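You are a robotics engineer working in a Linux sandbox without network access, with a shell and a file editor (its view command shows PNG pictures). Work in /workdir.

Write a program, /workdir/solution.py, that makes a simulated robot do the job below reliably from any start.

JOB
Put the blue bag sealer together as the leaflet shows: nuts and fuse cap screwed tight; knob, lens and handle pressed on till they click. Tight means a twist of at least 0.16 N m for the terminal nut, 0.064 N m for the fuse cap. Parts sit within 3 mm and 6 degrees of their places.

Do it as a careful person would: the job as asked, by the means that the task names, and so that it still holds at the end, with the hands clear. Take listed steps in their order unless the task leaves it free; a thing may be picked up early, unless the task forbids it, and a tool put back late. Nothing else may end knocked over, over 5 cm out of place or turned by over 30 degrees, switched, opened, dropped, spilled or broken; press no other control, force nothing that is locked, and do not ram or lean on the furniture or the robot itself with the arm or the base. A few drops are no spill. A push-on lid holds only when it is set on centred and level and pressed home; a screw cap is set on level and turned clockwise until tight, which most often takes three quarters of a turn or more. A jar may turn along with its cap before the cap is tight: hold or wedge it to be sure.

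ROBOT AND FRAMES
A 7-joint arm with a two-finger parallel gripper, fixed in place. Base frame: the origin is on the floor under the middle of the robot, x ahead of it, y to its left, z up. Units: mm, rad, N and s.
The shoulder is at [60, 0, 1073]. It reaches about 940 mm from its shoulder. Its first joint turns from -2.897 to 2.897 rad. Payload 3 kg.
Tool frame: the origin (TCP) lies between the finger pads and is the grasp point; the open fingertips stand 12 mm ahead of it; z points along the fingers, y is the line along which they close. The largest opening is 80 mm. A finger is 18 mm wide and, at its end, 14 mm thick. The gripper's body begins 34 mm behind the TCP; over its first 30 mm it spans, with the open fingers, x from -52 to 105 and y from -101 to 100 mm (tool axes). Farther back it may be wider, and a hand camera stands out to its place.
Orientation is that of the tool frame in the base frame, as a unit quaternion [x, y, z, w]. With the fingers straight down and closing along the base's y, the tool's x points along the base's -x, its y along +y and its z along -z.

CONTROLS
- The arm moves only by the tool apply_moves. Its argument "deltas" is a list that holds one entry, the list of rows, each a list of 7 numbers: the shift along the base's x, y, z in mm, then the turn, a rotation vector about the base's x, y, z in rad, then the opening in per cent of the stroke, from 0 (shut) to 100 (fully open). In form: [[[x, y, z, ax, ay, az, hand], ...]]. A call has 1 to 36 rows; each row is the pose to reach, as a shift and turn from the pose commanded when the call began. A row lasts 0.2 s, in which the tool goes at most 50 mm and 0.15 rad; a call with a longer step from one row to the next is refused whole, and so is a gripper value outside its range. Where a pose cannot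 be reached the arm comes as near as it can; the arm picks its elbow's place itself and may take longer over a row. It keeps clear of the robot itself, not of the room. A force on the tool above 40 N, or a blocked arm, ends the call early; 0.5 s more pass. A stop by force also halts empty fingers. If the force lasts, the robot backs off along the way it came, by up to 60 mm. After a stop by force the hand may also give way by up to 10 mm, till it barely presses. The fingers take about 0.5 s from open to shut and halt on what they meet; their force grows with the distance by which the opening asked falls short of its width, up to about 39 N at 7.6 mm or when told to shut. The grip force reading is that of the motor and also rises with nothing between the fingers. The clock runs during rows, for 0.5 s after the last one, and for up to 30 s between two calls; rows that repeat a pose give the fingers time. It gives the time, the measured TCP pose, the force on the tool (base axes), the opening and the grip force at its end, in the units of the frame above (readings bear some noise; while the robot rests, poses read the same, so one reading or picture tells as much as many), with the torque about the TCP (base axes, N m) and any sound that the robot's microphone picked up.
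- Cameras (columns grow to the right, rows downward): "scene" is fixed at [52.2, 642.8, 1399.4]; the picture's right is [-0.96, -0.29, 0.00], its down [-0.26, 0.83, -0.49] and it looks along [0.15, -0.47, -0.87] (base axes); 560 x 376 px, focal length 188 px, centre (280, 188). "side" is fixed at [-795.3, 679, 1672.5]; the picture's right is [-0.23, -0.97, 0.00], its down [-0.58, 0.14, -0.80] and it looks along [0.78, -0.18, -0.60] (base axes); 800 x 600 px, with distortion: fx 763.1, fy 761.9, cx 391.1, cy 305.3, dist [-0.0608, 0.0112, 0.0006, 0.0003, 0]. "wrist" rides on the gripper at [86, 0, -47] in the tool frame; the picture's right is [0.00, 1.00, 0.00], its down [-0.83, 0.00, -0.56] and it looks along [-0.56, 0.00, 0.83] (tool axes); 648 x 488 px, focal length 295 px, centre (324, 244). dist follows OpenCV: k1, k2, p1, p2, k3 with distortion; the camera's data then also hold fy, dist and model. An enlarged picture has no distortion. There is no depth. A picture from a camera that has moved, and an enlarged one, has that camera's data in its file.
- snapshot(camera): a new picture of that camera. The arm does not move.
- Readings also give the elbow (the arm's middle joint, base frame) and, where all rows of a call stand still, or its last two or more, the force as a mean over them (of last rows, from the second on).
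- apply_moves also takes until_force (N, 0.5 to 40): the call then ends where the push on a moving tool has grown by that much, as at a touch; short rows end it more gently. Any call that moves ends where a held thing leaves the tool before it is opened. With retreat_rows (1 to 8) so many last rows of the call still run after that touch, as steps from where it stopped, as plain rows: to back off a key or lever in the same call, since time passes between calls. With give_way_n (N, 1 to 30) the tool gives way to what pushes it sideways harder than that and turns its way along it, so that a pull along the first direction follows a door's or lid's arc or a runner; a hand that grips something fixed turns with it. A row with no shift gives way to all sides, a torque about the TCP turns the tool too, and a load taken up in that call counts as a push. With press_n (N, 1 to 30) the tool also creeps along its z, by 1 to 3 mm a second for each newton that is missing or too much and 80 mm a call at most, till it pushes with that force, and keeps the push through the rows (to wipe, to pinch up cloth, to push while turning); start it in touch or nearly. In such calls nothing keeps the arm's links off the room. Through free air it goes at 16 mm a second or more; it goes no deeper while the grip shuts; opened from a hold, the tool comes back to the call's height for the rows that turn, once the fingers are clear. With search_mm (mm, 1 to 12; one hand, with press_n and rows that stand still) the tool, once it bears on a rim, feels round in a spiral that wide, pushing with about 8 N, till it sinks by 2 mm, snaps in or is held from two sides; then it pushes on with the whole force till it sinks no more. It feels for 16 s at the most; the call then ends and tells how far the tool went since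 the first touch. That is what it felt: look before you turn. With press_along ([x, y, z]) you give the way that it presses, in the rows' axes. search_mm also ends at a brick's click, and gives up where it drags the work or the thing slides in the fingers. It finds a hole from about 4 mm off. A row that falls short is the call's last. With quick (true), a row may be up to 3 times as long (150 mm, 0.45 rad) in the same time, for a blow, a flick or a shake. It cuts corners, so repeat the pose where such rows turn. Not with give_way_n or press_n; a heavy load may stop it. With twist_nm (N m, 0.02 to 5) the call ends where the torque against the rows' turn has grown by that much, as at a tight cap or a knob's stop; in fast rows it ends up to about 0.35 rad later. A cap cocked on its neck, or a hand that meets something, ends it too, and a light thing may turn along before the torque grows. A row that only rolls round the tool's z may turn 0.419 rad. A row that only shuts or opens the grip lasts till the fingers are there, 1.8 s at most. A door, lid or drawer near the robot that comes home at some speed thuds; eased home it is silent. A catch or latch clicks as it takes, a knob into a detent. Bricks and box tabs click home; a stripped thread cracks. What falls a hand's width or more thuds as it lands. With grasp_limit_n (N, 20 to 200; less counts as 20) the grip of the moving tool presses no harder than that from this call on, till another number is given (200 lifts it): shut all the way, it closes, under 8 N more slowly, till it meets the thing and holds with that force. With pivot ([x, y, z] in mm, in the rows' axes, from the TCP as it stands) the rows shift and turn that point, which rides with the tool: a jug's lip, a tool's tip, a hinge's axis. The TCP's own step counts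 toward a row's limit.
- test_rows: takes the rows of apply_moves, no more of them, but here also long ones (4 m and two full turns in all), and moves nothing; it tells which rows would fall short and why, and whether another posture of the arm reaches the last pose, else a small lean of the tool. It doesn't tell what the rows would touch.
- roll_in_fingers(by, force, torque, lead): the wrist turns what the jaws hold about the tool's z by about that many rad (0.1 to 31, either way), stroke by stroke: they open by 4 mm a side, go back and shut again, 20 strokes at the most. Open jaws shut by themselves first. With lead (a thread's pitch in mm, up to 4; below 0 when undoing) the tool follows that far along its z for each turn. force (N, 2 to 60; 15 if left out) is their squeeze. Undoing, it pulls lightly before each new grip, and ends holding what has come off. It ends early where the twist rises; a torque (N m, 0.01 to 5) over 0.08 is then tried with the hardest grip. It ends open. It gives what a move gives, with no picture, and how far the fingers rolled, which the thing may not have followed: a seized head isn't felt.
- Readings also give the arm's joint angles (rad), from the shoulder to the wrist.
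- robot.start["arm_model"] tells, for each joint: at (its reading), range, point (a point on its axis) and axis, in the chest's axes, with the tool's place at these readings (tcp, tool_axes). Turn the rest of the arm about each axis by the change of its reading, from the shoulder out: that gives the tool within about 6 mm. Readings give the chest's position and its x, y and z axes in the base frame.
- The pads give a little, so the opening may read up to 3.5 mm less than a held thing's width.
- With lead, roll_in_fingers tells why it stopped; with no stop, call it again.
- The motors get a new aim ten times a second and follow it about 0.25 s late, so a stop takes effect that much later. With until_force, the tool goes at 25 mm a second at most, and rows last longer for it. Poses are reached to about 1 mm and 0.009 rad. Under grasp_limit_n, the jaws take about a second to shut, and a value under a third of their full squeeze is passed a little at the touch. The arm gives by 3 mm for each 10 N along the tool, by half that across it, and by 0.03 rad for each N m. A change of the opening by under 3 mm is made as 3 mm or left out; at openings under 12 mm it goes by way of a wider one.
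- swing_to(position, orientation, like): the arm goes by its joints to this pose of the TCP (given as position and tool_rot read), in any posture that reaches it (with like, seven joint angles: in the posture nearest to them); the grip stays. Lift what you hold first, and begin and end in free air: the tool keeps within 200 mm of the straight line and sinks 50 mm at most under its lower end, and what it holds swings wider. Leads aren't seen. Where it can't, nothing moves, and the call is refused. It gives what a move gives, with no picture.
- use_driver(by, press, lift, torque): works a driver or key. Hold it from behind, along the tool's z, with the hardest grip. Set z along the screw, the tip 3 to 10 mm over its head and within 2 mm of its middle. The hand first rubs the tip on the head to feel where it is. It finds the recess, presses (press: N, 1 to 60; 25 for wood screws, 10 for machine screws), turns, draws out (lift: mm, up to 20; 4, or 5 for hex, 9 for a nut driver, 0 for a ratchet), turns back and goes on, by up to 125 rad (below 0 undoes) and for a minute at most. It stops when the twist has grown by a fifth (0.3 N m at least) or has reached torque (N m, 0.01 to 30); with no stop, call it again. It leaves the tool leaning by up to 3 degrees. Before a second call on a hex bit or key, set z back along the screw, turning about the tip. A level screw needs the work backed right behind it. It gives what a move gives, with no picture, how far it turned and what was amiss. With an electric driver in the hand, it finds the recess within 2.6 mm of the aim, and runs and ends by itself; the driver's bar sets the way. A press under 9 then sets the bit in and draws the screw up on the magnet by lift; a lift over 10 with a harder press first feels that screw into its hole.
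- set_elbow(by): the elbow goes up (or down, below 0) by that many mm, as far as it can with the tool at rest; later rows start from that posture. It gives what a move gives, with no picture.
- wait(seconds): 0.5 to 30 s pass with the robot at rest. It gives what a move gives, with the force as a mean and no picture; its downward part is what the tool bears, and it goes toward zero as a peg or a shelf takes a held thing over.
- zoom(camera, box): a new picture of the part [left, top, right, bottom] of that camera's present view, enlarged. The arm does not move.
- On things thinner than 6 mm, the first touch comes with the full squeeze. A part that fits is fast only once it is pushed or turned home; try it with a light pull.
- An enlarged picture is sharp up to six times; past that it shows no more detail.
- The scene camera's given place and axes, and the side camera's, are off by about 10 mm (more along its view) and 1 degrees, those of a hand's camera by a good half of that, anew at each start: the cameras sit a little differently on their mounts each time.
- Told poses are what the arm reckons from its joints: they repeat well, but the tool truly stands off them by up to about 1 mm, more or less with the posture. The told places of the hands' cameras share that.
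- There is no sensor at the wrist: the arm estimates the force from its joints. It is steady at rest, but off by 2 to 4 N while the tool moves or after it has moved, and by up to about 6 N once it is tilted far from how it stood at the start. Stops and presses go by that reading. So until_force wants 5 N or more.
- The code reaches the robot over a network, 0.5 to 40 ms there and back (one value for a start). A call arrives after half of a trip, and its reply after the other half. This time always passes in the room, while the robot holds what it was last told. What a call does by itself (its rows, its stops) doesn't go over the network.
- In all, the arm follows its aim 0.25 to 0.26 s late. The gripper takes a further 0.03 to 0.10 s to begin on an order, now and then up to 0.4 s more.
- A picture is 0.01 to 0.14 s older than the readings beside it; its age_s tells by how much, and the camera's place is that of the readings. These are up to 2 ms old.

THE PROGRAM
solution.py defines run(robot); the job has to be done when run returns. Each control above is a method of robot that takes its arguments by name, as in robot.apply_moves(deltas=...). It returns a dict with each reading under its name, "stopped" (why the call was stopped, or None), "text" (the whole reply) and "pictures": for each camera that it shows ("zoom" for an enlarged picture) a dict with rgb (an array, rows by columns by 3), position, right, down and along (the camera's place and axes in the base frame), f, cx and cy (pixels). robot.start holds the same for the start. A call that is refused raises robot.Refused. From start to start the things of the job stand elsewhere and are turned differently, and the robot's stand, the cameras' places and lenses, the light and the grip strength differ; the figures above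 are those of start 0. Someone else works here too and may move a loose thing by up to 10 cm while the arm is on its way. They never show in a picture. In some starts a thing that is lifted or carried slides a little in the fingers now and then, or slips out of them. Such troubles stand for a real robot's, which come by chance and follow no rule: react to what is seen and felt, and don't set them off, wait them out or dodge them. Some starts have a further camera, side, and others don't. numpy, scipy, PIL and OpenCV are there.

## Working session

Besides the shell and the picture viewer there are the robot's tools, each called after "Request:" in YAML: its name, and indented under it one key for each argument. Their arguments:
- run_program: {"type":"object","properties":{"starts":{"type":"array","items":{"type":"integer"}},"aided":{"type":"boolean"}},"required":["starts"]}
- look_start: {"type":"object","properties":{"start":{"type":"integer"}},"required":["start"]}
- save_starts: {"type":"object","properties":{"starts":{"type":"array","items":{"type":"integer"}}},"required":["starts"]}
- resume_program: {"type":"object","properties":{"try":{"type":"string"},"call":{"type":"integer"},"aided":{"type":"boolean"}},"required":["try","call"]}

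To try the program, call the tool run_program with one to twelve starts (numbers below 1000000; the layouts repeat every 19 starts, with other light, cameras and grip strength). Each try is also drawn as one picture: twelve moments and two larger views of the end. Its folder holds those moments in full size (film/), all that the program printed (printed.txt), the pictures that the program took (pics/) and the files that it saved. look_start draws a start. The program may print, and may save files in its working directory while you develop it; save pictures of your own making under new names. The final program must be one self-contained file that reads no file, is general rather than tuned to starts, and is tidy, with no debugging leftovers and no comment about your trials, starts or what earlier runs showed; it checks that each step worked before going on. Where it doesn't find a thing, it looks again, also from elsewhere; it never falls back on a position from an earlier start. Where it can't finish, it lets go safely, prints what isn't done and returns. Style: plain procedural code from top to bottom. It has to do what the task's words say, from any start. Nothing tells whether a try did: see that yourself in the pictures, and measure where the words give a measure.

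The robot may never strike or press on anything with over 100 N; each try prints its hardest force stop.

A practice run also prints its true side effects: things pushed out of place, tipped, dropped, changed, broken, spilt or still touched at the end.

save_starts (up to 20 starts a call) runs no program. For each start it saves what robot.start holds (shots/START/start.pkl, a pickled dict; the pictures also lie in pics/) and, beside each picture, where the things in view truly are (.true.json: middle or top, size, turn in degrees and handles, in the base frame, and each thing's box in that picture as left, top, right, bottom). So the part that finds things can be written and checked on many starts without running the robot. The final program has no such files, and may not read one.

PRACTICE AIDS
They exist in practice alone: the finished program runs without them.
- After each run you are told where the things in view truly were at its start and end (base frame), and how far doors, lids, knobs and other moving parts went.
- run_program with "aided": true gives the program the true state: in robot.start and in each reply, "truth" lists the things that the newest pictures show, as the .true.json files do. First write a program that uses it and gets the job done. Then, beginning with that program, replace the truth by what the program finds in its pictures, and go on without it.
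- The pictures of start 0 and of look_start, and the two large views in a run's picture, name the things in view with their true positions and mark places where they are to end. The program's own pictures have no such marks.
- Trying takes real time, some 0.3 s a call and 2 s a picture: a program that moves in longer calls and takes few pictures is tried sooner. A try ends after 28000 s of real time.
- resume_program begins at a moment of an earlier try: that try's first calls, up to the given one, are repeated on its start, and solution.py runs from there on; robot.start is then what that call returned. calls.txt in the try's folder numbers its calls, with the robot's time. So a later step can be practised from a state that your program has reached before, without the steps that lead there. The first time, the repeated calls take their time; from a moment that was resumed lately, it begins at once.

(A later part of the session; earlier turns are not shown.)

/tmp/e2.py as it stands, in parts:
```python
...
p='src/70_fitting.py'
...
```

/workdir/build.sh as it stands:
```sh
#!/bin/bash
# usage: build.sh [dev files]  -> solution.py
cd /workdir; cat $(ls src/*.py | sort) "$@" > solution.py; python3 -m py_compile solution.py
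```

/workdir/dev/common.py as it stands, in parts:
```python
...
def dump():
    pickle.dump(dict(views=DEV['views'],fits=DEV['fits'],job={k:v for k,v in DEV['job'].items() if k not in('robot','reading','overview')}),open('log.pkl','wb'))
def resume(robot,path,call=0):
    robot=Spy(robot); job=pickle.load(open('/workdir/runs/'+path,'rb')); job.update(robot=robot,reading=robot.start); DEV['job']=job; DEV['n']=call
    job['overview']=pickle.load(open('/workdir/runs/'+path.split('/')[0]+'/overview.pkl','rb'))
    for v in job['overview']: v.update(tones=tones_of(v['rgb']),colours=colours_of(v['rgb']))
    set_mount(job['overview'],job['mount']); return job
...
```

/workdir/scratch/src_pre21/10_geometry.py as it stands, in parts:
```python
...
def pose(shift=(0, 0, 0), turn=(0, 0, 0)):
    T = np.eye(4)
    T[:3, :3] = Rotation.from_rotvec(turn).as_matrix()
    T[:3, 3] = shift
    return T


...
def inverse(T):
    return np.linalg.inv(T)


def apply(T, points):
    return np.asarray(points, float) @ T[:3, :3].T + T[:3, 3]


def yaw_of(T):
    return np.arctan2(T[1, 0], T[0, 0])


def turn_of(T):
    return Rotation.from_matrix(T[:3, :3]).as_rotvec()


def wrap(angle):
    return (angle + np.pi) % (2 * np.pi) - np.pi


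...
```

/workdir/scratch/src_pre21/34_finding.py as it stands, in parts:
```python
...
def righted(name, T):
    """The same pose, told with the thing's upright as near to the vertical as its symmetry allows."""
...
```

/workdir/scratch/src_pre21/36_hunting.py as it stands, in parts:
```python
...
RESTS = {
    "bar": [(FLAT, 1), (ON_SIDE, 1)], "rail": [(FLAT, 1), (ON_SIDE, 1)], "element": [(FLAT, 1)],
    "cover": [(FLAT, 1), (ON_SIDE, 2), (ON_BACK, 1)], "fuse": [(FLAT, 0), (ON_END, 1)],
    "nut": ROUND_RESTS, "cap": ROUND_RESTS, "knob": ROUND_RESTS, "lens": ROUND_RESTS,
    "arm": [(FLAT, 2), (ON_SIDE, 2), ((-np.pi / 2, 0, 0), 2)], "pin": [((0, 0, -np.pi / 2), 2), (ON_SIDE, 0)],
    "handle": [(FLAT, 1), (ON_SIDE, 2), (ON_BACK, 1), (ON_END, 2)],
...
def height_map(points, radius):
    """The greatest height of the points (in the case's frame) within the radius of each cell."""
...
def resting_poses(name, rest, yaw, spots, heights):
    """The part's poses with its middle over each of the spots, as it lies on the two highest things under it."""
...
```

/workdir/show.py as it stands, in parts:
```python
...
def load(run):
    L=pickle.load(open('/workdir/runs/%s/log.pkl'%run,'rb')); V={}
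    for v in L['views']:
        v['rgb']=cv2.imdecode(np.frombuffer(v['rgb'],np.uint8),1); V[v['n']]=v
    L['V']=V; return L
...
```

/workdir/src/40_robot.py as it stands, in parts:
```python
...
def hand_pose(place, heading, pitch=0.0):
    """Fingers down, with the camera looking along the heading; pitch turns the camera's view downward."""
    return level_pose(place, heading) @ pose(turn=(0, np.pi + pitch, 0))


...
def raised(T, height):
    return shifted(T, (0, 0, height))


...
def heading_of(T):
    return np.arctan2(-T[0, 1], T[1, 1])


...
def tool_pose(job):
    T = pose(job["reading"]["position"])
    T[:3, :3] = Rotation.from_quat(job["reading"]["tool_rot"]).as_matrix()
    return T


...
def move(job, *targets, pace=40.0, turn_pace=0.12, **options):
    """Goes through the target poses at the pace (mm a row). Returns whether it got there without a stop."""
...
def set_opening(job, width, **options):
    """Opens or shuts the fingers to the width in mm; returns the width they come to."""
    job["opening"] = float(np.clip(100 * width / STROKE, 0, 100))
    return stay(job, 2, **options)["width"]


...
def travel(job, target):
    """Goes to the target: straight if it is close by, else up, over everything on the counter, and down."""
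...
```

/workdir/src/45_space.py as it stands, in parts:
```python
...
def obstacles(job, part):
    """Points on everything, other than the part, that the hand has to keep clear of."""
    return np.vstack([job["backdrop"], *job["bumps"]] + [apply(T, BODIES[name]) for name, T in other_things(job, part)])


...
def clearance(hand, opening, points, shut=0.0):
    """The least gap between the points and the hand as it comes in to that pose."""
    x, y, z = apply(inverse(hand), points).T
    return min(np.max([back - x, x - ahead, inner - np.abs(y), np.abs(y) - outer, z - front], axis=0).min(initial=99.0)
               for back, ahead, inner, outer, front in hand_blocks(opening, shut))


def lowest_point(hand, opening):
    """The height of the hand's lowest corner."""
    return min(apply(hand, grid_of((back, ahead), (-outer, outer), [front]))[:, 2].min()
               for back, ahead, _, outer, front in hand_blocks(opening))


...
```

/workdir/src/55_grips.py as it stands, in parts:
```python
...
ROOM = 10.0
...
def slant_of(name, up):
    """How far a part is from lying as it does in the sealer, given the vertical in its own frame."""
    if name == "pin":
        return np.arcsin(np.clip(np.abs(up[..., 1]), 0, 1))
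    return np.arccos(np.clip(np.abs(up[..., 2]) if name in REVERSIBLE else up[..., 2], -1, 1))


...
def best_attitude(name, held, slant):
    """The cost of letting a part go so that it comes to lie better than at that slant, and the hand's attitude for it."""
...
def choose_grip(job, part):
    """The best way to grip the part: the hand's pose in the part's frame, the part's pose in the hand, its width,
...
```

```bash
cd /workdir && cat > scratch/t_grip.py <<'EOF'
import sys,pickle,time,glob
exec(''.join(open(f).read() for f in sorted(glob.glob('/workdir/src/*.py'))))
np.set_printoptions(suppress=True,precision=1,linewidth=200)
def state(run,k):
    j=pickle.load(open('/workdir/runs/%s/state_%d.pkl'%(run,k),'rb')); j['bumps']=[]
    for t in j['things']: t.setdefault('last',None)
    return j
def tell(j,p,tag=''):
    t=time.time()
    try: r=choose_grip(j,p)
    except Trouble as e: print(p['name'],tag,e,'%.1fs'%(time.time()-t)); return
    h=p['pose']@r[0]; s=''
    if not r[3]:
        c,a=best_attitude(p['name'],r[1],slant_of(p['name'],p['pose'][2,:3])); s='att pitch %.2f roll %.2f slant %.2f cost %.0f'%(np.arctan2(a[2,0],-a[0,0]),np.arctan2(-a[2,1],-a[2,2]),slant_of(p['name'],(a@r[1])[2,:3]),c)
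    print(p['name'],tag,r[0][:3,3],'direct' if r[3] else 'REGRASP','lean/roll %.2f %.2f'%(np.arctan2(r[1][0,2],-r[1][2,2]),np.arcsin((r[1]@r[0])[2,1])),'pitch %.2f'%np.arcsin(h[2,0]),'head %.2f'%wrap(heading_of(h)-yaw_of(j['case'])),'gap %.1f low %.1f'%(clearance(h,min(80,r[2]+ROOM),obstacles(j,p),r[2]-4),lowest_point(h,min(80,r[2]+ROOM))-j['case'][2,3]),s,'%.1fs'%(time.time()-t))
if __name__=='__main__':
  run=sys.argv[1]
  for k in range(13):
    j=state(run,k); p=j['parts'][k]; tell(j,p)
    if len(sys.argv)>2:
      for rest,_ in RESTS[p['name']][1:]:
        for spot,yaw in (((-200,-150),0.3),((250,-100),1.2)):
          heights=height_map(apply(inverse(j['case']),obstacles(j,p)),3)
          p['pose']=righted(p['name'],j['case']@resting_poses(p['name'],rest,yaw,np.array([spot],float),heights)[0]); tell(j,p,'  rest %s at %s'%(np.round(rest,1),apply(inverse(j['case']),p['pose'][:3,3]).round()))
EOF
./py scratch/t_grip.py 020_start9 all
```

```text
bar  [30.  0. 14.] direct lean/roll -0.00 0.00 pitch -0.00 head 3.07 gap 8.9 low 13.5  0.1s
bar   rest [1.6 0.  0. ] at [-201. -146.   32.] [11.3 16.9  4. ] REGRASP lean/roll -0.18 -0.00 pitch 0.00 head -2.84 gap 23.9 low 38.8 att pitch -0.00 roll 0.60 slant 0.97 cost 51 0.5s
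bar   rest [1.6 0.  0. ] at [246. -99.  29.] [-9.6 17.   4. ] REGRASP lean/roll 0.05 0.00 pitch -0.00 head 1.20 gap 17.0 low 34.0 att pitch -0.00 roll 0.60 slant 0.97 cost 51 0.5s
element  [80.   0.   6.5] direct lean/roll -0.00 0.00 pitch -0.00 head 3.07 gap 4.7 low 6.2  0.1s
nut  [ 0.   0.  15.5] direct lean/roll -0.00 -0.00 pitch 0.00 head 2.62 gap 3.3 low 7.6  0.2s
nut   rest [0.  1.6 0. ] at [-206. -152.   12.] [7.  0.  8.5] REGRASP lean/roll 1.57 0.00 pitch 0.00 head -2.84 gap 19.0 low 6.6 att pitch 0.85 roll -0.00 slant 0.72 cost 33 0.1s
nut   rest [0.  1.6 0. ] at [ 248. -106.   16.] [ 8.7  0.  10.7] REGRASP lean/roll 1.32 0.00 pitch -0.25 head -1.94 gap 0.9 low 10.8 att pitch 0.85 roll -0.00 slant 0.47 cost 26 0.1s
nut   rest [3.1 0.  0. ] at [-200. -150.   13.] [ 0.   1.5 -2.8] REGRASP lean/roll 2.74 0.40 pitch -0.40 head 1.87 gap 6.9 low 1.3 att pitch 0.85 roll -0.00 slant 1.89 cost 62 0.2s
nut   rest [3.1 0.  0. ] at [ 250. -100.   17.] [-4.9 -1.3 -3.5] REGRASP lean/roll 2.74 -0.10 pitch -0.40 head 0.94 gap 0.9 low 6.3 att pitch 0.85 roll -0.00 slant 1.89 cost 62 0.4s
nut  [ 0.   0.  15.5] direct lean/roll -0.00 -0.00 pitch 0.00 head 2.62 gap 3.3 low 7.8  0.2s
nut   rest [0.  1.6 0. ] at [-206. -152.   12.] [7.  0.  8.5] REGRASP lean/roll 1.57 0.00 pitch -0.00 head -2.84 gap 19.0 low 6.5 att pitch 0.85 roll -0.00 slant 0.72 cost 33 0.1s
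nut   rest [0.  1.6 0. ] at [ 248. -106.   16.] [ 8.7  0.  10.7] REGRASP lean/roll 1.32 0.00 pitch -0.25 head -1.94 gap 0.9 low 10.8 att pitch 0.85 roll -0.00 slant 0.47 cost 26 0.1s
nut   rest [3.1 0.  0. ] at [-200. -150.   13.] [ 0.   1.5 -2.8] REGRASP lean/roll 2.74 0.40 pitch -0.40 head 1.87 gap 6.8 low 1.1 att pitch 0.85 roll -0.00 slant 1.89 cost 62 0.2s
nut   rest [3.1 0.  0. ] at [ 250. -100.   17.] [-3.6  3.6 -3.5] REGRASP lean/roll 2.74 0.28 pitch -0.40 head 1.99 gap 1.1 low 6.3 att pitch 0.85 roll -0.00 slant 1.89 cost 62 0.3s
cover  [30.  0. 10.] direct lean/roll -0.00 0.00 pitch -0.00 head 3.07 gap 4.5 low 9.4  0.1s
cover   rest [1.6 0.  0. ] at [-201. -145.   33.] [ 1.4 17.1  4.9] REGRASP lean/roll 0.30 -0.00 pitch -0.00 head -2.84 gap 26.5 low 37.6 att pitch -0.00 roll -0.60 slant 0.97 cost 51 0.3s
cover   rest [1.6 0.  0. ] at [245. -98.  24.] [-0.4 17.2  4.9] REGRASP lean/roll -0.06 0.00 pitch 0.00 head 1.20 gap 11.4 low 28.6 att pitch -0.00 roll 0.60 slant 0.97 cost 51 0.2s
cover   rest [3.1 0.  0. ] at [-201. -150.   28.] the strip cover is out of reach 0.0s
cover   rest [3.1 0.  0. ] at [ 250. -100.   19.] the strip cover is out of reach 0.0s
rail  [30.  0. 15.] direct lean/roll -0.00 0.00 pitch 0.00 head 3.07 gap 8.0 low 14.8  0.1s
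rail   rest [1.6 0.  0. ] at [-201. -146.   24.] [11.6 12.3  4.5] REGRASP lean/roll -0.23 -0.00 pitch -0.00 head -2.84 gap 19.7 low 26.6 att pitch -0.00 roll -0.80 slant 0.77 cost 66 0.3s
rail   rest [1.6 0.  0. ] at [246. -98.  11.] [-11.1  12.4   4.5] REGRASP lean/roll -0.16 -0.00 pitch -0.16 head 1.20 gap 4.8 low 9.8 att pitch -0.00 roll -0.80 slant 0.77 cost 66 0.4s
rail  [30.  0. 15.] direct lean/roll -0.00 0.00 pitch 0.00 head 3.07 gap 53.9 low 14.6  0.1s
rail   rest [1.6 0.  0. ] at [-201. -146.   24.] [-8.4 12.3  4.5] REGRASP lean/roll 0.28 -0.00 pitch -0.00 head -2.84 gap 21.6 low 22.2 att pitch -0.00 roll -0.80 slant 0.77 cost 66 0.3s
rail   rest [1.6 0.  0. ] at [246. -98.  11.] [-11.1  12.4   4.5] REGRASP lean/roll -0.16 -0.00 pitch -0.16 head 1.20 gap 4.9 low 9.9 att pitch -0.00 roll -0.80 slant 0.77 cost 66 0.4s
fuse  [ 0.  0. 32.] direct lean/roll -0.00 -0.00 pitch 0.00 head 2.08 gap 7.5 low 23.9  0.7s
fuse   rest [0.  1.6 0. ] at [-215. -155.    3.] the fuse is out of reach 0.7s
fuse   rest [0.  1.6 0. ] at [ 244. -115.    7.] [ 8.6 -0.  18.9] direct lean/roll -0.82 -0.00 pitch 0.75 head 1.20 gap -8.9 low 0.7  0.6s
cap  [ 0.  0. 22.] direct lean/roll -0.00 -0.00 pitch 0.00 head 1.57 gap 3.2 low 14.3  0.2s
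cap   rest [0.  1.6 0. ] at [-213. -154.   12.] [ 7.  0. 15.] REGRASP lean/roll 1.57 0.00 pitch -0.00 head -2.84 gap 18.9 low 6.7 att pitch 1.05 roll -0.00 slant 0.52 cost 40 0.1s
cap   rest [0.  1.6 0. ] at [ 245. -113.   16.] [ 8.7  0.  17.2] REGRASP lean/roll 1.32 0.00 pitch -0.25 head -1.94 gap 0.8 low 10.9 att pitch 0.85 roll -0.00 slant 0.47 cost 26 0.1s
cap   rest [3.1 0.  0. ] at [-200. -150.   27.] [0.  2.7 8.6] REGRASP lean/roll 2.74 0.40 pitch -0.40 head 1.87 gap 7.6 low 3.8 att pitch 0.85 roll -0.00 slant 1.89 cost 62 0.2s
cap   rest [3.1 0.  0. ] at [ 250. -100.   31.] [-2.7  0.   8.6] REGRASP lean/roll 2.74 0.00 pitch -0.40 head 1.20 gap 3.0 low 8.1 att pitch 0.85 roll -0.00 slant 1.89 cost 62 0.2s
knob  [ 0. -0. 15.] direct lean/roll -0.00 -0.00 pitch 0.00 head 2.09 gap 2.9 low 7.1  0.2s
knob   rest [0.  1.6 0. ] at [-208. -153.   12.] [7. 0. 8.] REGRASP lean/roll 1.57 0.00 pitch 0.00 head -2.84 gap 18.9 low 7.5 att pitch 0.85 roll -0.00 slant 0.72 cost 33 0.1s
knob   rest [0.  1.6 0. ] at [ 247. -108.   17.] [ 8.7  0.  10.2] REGRASP lean/roll 1.32 0.00 pitch -0.25 head -1.94 gap 0.8 low 11.6 att pitch 0.85 roll -0.00 slant 0.47 cost 26 0.1s
knob   rest [3.1 0.  0. ] at [-200. -150.   17.] [0.  2.7 1.6] REGRASP lean/roll 2.74 0.40 pitch -0.40 head 1.87 gap 7.5 low 1.0 att pitch 0.85 roll -0.00 slant 1.89 cost 62 0.2s
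knob   rest [3.1 0.  0. ] at [ 250. -100.   21.] [-2.4  1.4  1.6] REGRASP lean/roll 2.74 0.20 pitch -0.40 head 1.72 gap 0.8 low 5.2 att pitch 0.85 roll -0.00 slant 1.89 cost 62 0.2s
lens  [ 3. -0. 15.] direct lean/roll -0.00 -0.00 pitch 0.00 head 3.14 gap 3.0 low 5.4  0.2s
lens   rest [0.  1.6 0. ] at [-206. -152.    9.] [7. 0. 8.] REGRASP lean/roll 1.57 0.00 pitch 0.00 head -2.84 gap 17.4 low 3.4 att pitch 0.85 roll -0.00 slant 0.72 cost 33 0.1s
lens   rest [0.  1.6 0. ] at [ 248. -106.   13.] [7. 0. 8.] REGRASP lean/roll 1.57 0.00 pitch -0.00 head -1.94 gap 0.7 low 7.7 att pitch 0.85 roll -0.00 slant 0.72 cost 33 0.1s
lens   rest [3.1 0.  0. ] at [-200. -150.   13.] [ 0.   4.3 -2.1] REGRASP lean/roll 2.74 0.40 pitch -0.40 head 1.87 gap 10.5 low 0.7 att pitch 0.85 roll -0.00 slant 1.89 cost 62 0.2s
lens   rest [3.1 0.  0. ] at [ 250. -100.   17.] [-3.7  2.1 -2.1] REGRASP lean/roll 2.74 0.20 pitch -0.40 head 1.72 gap 0.6 low 4.9 att pitch 0.85 roll -0.00 slant 1.89 cost 62 0.3s
arm  [20.  0. 31.] direct lean/roll -0.00 0.22 pitch 0.00 head 2.92 gap 10.3 low 11.3  0.1s
arm   rest [1.6 0.  0. ] at [-206. -130.   18.] [-10.  21.  25.] REGRASP lean/roll 0.50 0.00 pitch -0.00 head -2.84 gap 24.4 low 26.8 att pitch -0.00 roll -1.05 slant 0.52 cost 82 0.2s
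arm   rest [1.6 0.  0. ] at [230. -92.  34.] [-9.8 21.  25. ] REGRASP lean/roll 0.02 0.00 pitch -0.00 head 1.20 gap 28.8 low 43.0 att pitch -0.00 roll 1.05 slant 0.52 cost 82 0.2s
arm   rest [-1.6  0.   0. ] at [-194. -170.   18.] [-10. -21.  25.] REGRASP lean/roll -0.50 0.00 pitch -0.00 head -2.84 gap 19.9 low 26.8 att pitch -0.00 roll 1.05 slant 0.52 cost 82 0.2s
arm   rest [-1.6  0.   0. ] at [ 270. -108.   34.] [ -9.8 -21.   25. ] REGRASP lean/roll 0.02 0.00 pitch -0.00 head 1.20 gap 28.8 low 43.0 att pitch -0.00 roll -1.05 slant 0.52 cost 82 0.2s
pin  [-0.  -3.6  3. ] direct lean/roll -0.08 0.00 pitch -0.08 head 1.53 gap 4.2 low 7.6  0.0s
pin   rest [1.6 0.  0. ] at [-200. -150.    5.] [-0.  61.8 -1.7] REGRASP lean/roll -1.82 0.00 pitch -0.25 head 0.49 gap 56.4 low 52.9 att pitch 0.85 roll -0.00 slant 0.47 cost 26 0.0s
pin   rest [1.6 0.  0. ] at [ 250. -100.    8.] [-0.  61.8 -1.7] REGRASP lean/roll -1.82 0.00 pitch -0.25 head 0.49 gap 30.0 low 56.2 att pitch 0.85 roll -0.00 slant 0.47 cost 26 0.0s
```

View /workdir/start0/pics/000_side.png

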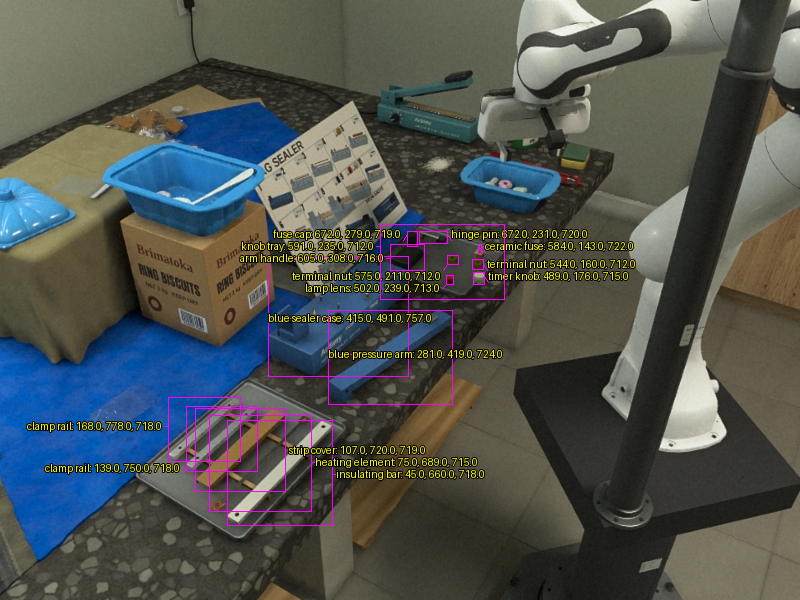

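```bash
cd /workdir && cat dev/exp4.py; head -c 600 runs/020_start9/dev.txt; ls shots/9/pics shots/1/pics
```

```text
def run(robot):
    job=resume(robot,'017_start3/state_3.pkl',98); part=job['parts'][2]
    def yaw():
        take_view(job); return [t['yaw'] for t in DEV['truth'] if t['name']=='terminal nut' and t['centre'][2]>760]
    try:
        H=hand_pose(apply(job['case']@part['seat'],(0,0,15.5)),heading_of(tool_pose(job)))
        set_opening(job,33); feel_way(job,H,4)
        print(yaw())
        for tq in (0.12,0.16,0.2,0.16,0.2,0.24,0.2,0.24,0.28,0.32,0.4):
            r=command(job,'roll_in_fingers',by=2,force=20,torque=tq); print(tq,r['fingers rolled'],r['stopped'],yaw())
            job['opening']=34/.8; see_case(job,DEV['last']); move(job,hand_pose(apply(job['case']@part['seat'],(0,0,15.5)),heading_of(H)))
    finally: dump()
  spotted [('stand', (358, -141, 4, -0.01)), ('tray', (300, -70, 1, -0.03)), ('bar', (-365, -138, 11, -0.07)), ('element', (-362, -96, 12, -0.07)), ('nut', (293, -145, 4, -0.0)), ('nut', (228, -119, 4, -0.0)), ('cover', (-359, -52, 12, -0.07)), ('rail', (-353, 32, 12, -0.07)), ('rail', (-356, -8, 11, -0.07)), ('fuse', (358, -141, 4, -0.01)), ('cap', (249, -167, 4, -0.0)), ('knob', (295, -82, 4, -0.0)), ('lens', (414, -125, 2, -0.0)), ('arm', (-16, -134, 0, -0.22)), ('pin', (362, -44, 17, -0.04)), ('handle', (253, 4, 5, 0.52))]
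== state 0 after call 20 t 35.0 real 147
## insulating bar
   choicshots/1/pics:
000_scene.json
000_scene.png
000_scene.true.json
000_side.json
000_side.png
000_side.true.json
000_wrist.json
000_wrist.png
000_wrist.true.json

shots/9/pics:
000_scene.json
000_scene.png
000_scene.true.json
000_side.json
000_side.png
000_side.true.json
000_wrist.json
000_wrist.png
000_wrist.true.json
```

```bash
cd /workdir && grep "== state" runs/020_start9/dev.txt | tail -3; cat > dev/exp6.py <<'EOF'

def run(robot):
    job=resume(robot,'020_start9/state_12.pkl',0); job['bumps']=[]; job['held']=None
    try:
        set_opening(job,20); y=yaw_of(job['case']); z0=job['case'][2,3]
        tests=[(np.pi,p,0,(0,-165)) for p in (0,-0.4,-0.55,-0.7)]+[(np.pi,p,0,(40,-165)) for p in (0.6,0.8,0.95,1.1,1.25)]+[(np.pi/2,0,r,(0,-140)) for r in (0.4,0.55,0.7,0.9,-0.55,-0.9)]
        travel(job,hand_pose(apply(job['case'],(0,-165,100)),y+np.pi))
        for h,p,r,(u,v) in tests:
            H=hand_pose(apply(job['case'],(u,v,0)),y+h,p)@pose(turn=(r,0,0)); need=z0-lowest_point(H,20)
            move(job,raised(tool_pose(job),max(0,z0+110-tool_pose(job)[2,3])))
            move(job,raised(H,110)); move(job,raised(H,need+14))
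            ok=move(job,raised(H,max(6,need-35)),pace=2,until_force=7)
            T=tool_pose(job); print('pitch',p,'roll',r,'model %.1f'%need,'touch' if not ok else 'none','%.1f'%(T[2,3]-z0),'err',(turn_of(inverse(H)@T)*1000).round(),job['reading']['wrist_force'],job['reading']['ft_torque'],job['reading']['joint angles'][4:])
            if abs(p)>1 or abs(r)>.8 or p<-.6: job['robot'].snapshot(camera='scene')
        move(job,raised(tool_pose(job),100))
    finally: dump()
EOF
./build.sh dev/common.py dev/exp6.py
```

```text
== state 10 after call 437 t 1048.6 real 1261
== state 11 after call 470 t 1105.0 real 1303
== state 12 after call 577 t 1281.5 real 1438
```

Request:
resume_program:
  try: "020_start9"
  call: 577

```text
start 9: the program ran to its end; ended at 1389 s after 68 calls; force stops 0; side effects: none; picture: runs/021_start9/film.png
truly, at the start (base frame, mm): blue sealer case middle [485.0, 487.0, 757.0], turned -44.0 degrees; insulating bar middle [124.0, 639.0, 718.0], turned -47.0 degrees; heating element middle [155.0, 667.0, 715.0], turned -47.0 degrees; clamp rail middle [220.0, 727.0, 718.0], turned -47.0 degrees; clamp rail middle [250.0, 754.0, 718.0], turned -47.0 degrees; strip cover middle [188.0, 697.0, 719.0], turned -47.0 degrees; ceramic fuse middle [647.0, 138.0, 722.0], turned -45.0 degrees; blue pressure arm middle [381.0, 401.0, 724.0], turned -56.0 degrees; hinge pin middle [735.0, 226.0, 720.0], turned -45.0 degrees; terminal nut middle [568.0, 244.0, 712.0], turned -148.0 degrees; terminal nut middle [598.0, 180.0, 712.0], turned -45.0 degrees; fuse cap middle [550.0, 195.0, 719.0], turned -151.0 degrees; timer knob middle [642.0, 225.0, 714.0], turned -45.0 degrees; lamp lens middle [699.0, 112.0, 709.0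], turned -174.0 degrees; arm handle middle [671.0, 316.0, 716.0], turned -14.0 degrees; knob tray middle [654.0, 230.0, 712.0], turned -45.0 degrees
truly, at the end (base frame, mm): blue sealer case middle [486.0, 486.0, 757.0], turned -43.0 degrees; insulating bar middle [520.0, 471.0, 766.0], turned -44.0 degrees; heating element middle [520.0, 470.0, 771.0], turned -44.0 degrees; clamp rail middle [505.0, 454.0, 766.0], turned -43.0 degrees; clamp rail middle [535.0, 486.0, 766.0], turned -43.0 degrees; strip cover middle [526.0, 466.0, 768.0], turned -43.0 degrees; blue pressure arm middle [495.0, 494.0, 795.0], turned -44.0 degrees; hinge pin middle [735.0, 225.0, 720.0], turned -45.0 degrees; terminal nut middle [599.0, 395.0, 778.0], turned 122.0 degrees; terminal nut middle [440.0, 546.0, 778.0], turned -127.0 degrees; fuse cap middle [418.0, 501.0, 784.0], turned -151.0 degrees; timer knob middle [487.0, 435.0, 773.0], turned -74.0 degrees; lamp lens middle [545.0, 380.0, 771.0], turned 96.0 degrees; arm handle middle [671.0, 315.0, 716.0], turned -14.0 degrees; knob tray middle [654.0, 230.0, 712.0], turned -45.0 degrees; bag sealer leaflet middle [771.0, 459.0, 841.0], turned -45.0 degrees
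pitch 0 roll 0 model 12.1 touch 11.7 err [-3. -1. -3.] [0.2, -0.7, 0.6] [0.08, 0.09, 0.06] [-0.216, 0.182, -1.361]
pitch -0.4 roll 0 model 14.6 touch 14.1 err [ 2. -4.  4.] [1.8, -1.7, 0.6] [0.26, 0.34, 0.08] [0.342, 0.25, -2.058]
pitch -0.55 roll 0 model 23.4 touch 14.6 err [ 3. -1. -2.] [-1.2, -2.4, 0.9] [0.28, -0.07, -0.08] [0.44, 0.333, -2.22]
pitch -0.7 roll 0 model 39.4 touch 22.8 err [2. 6. 6.] [0.7, -0.1, 1.2] [0.11, 0.07, 0.0] [0.503, 0.445, -2.321]
pitch 0.6 roll 0 model 15.0 touch 14.6 err [-4.  0.  1.] [-0.6, -3.4, 1.8] [0.08, 0.15, 0.16] [-0.986, 0.593, -0.532]
pitch 0.8 roll 0 model 14.9 touch 14.6 err [-4.  0.  0.] [1.4, -0.4, 1.8] [-0.02, 0.32, 0.06] [-1.038, 0.799, -0.429]
pitch 0.95 roll 0 model 20.8 touch 15.5 err [ 1. -6. -6.] [1.6, -1.9, 1.9] [0.03, 0.45, 0.06] [-1.063, 0.942, -0.38]
pitch 1.1 roll 0 model 29.6 touch 24.9 err [ 1. -7. -0.] [0.4, -2.7, 0.4] [0.04, 0.27, 0.34] [-1.065, 1.094, -0.351]
pitch 1.25 roll 0 model 37.7 touch 34.8 err [-5. -1. -2.] [2.0, -1.8, 2.2] [0.02, 0.55, 0.1] [-1.068, 1.264, -0.333]
pitch 0 roll 0.4 model 20.5 touch 20.3 err [ 1. -2. -6.] [0.2, -0.5, 0.4] [-0.01, 0.12, 0.22] [-0.6, 0.421, 0.721]
pitch 0 roll 0.55 model 22.8 touch 22.8 err [ 1.  1. -0.] [1.4, -1.3, 1.2] [0.05, 0.37, 0.0] [-0.717, 0.559, 0.871]
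pitch 0 roll 0.7 model 36.8 touch 32.2 err [-7. -2. -7.] [1.4, -3.9, 4.1] [0.37, 0.56, 0.22] [-0.798, 0.707, 0.958]
pitch 0 roll 0.9 model 56.2 touch 51.2 err [-7. -2. -8.] [2.5, -1.4, -1.0] [-0.15, 0.33, -0.05] [-0.859, 0.92, 1.03]
pitch 0 roll -0.55 model 22.8 touch 22.5 err [-1. -0. -2.] [1.7, -3.5, 2.9] [0.5, 0.36, -0.02] [0.546, 0.415, -0.696]
pitch 0 roll -0.9 model 56.2 touch 50.5 err [ 9. -3.  4.] [0.9, -2.7, 1.6] [0.45, 0.08, -0.21] [0.695, 0.712, -0.897]
```

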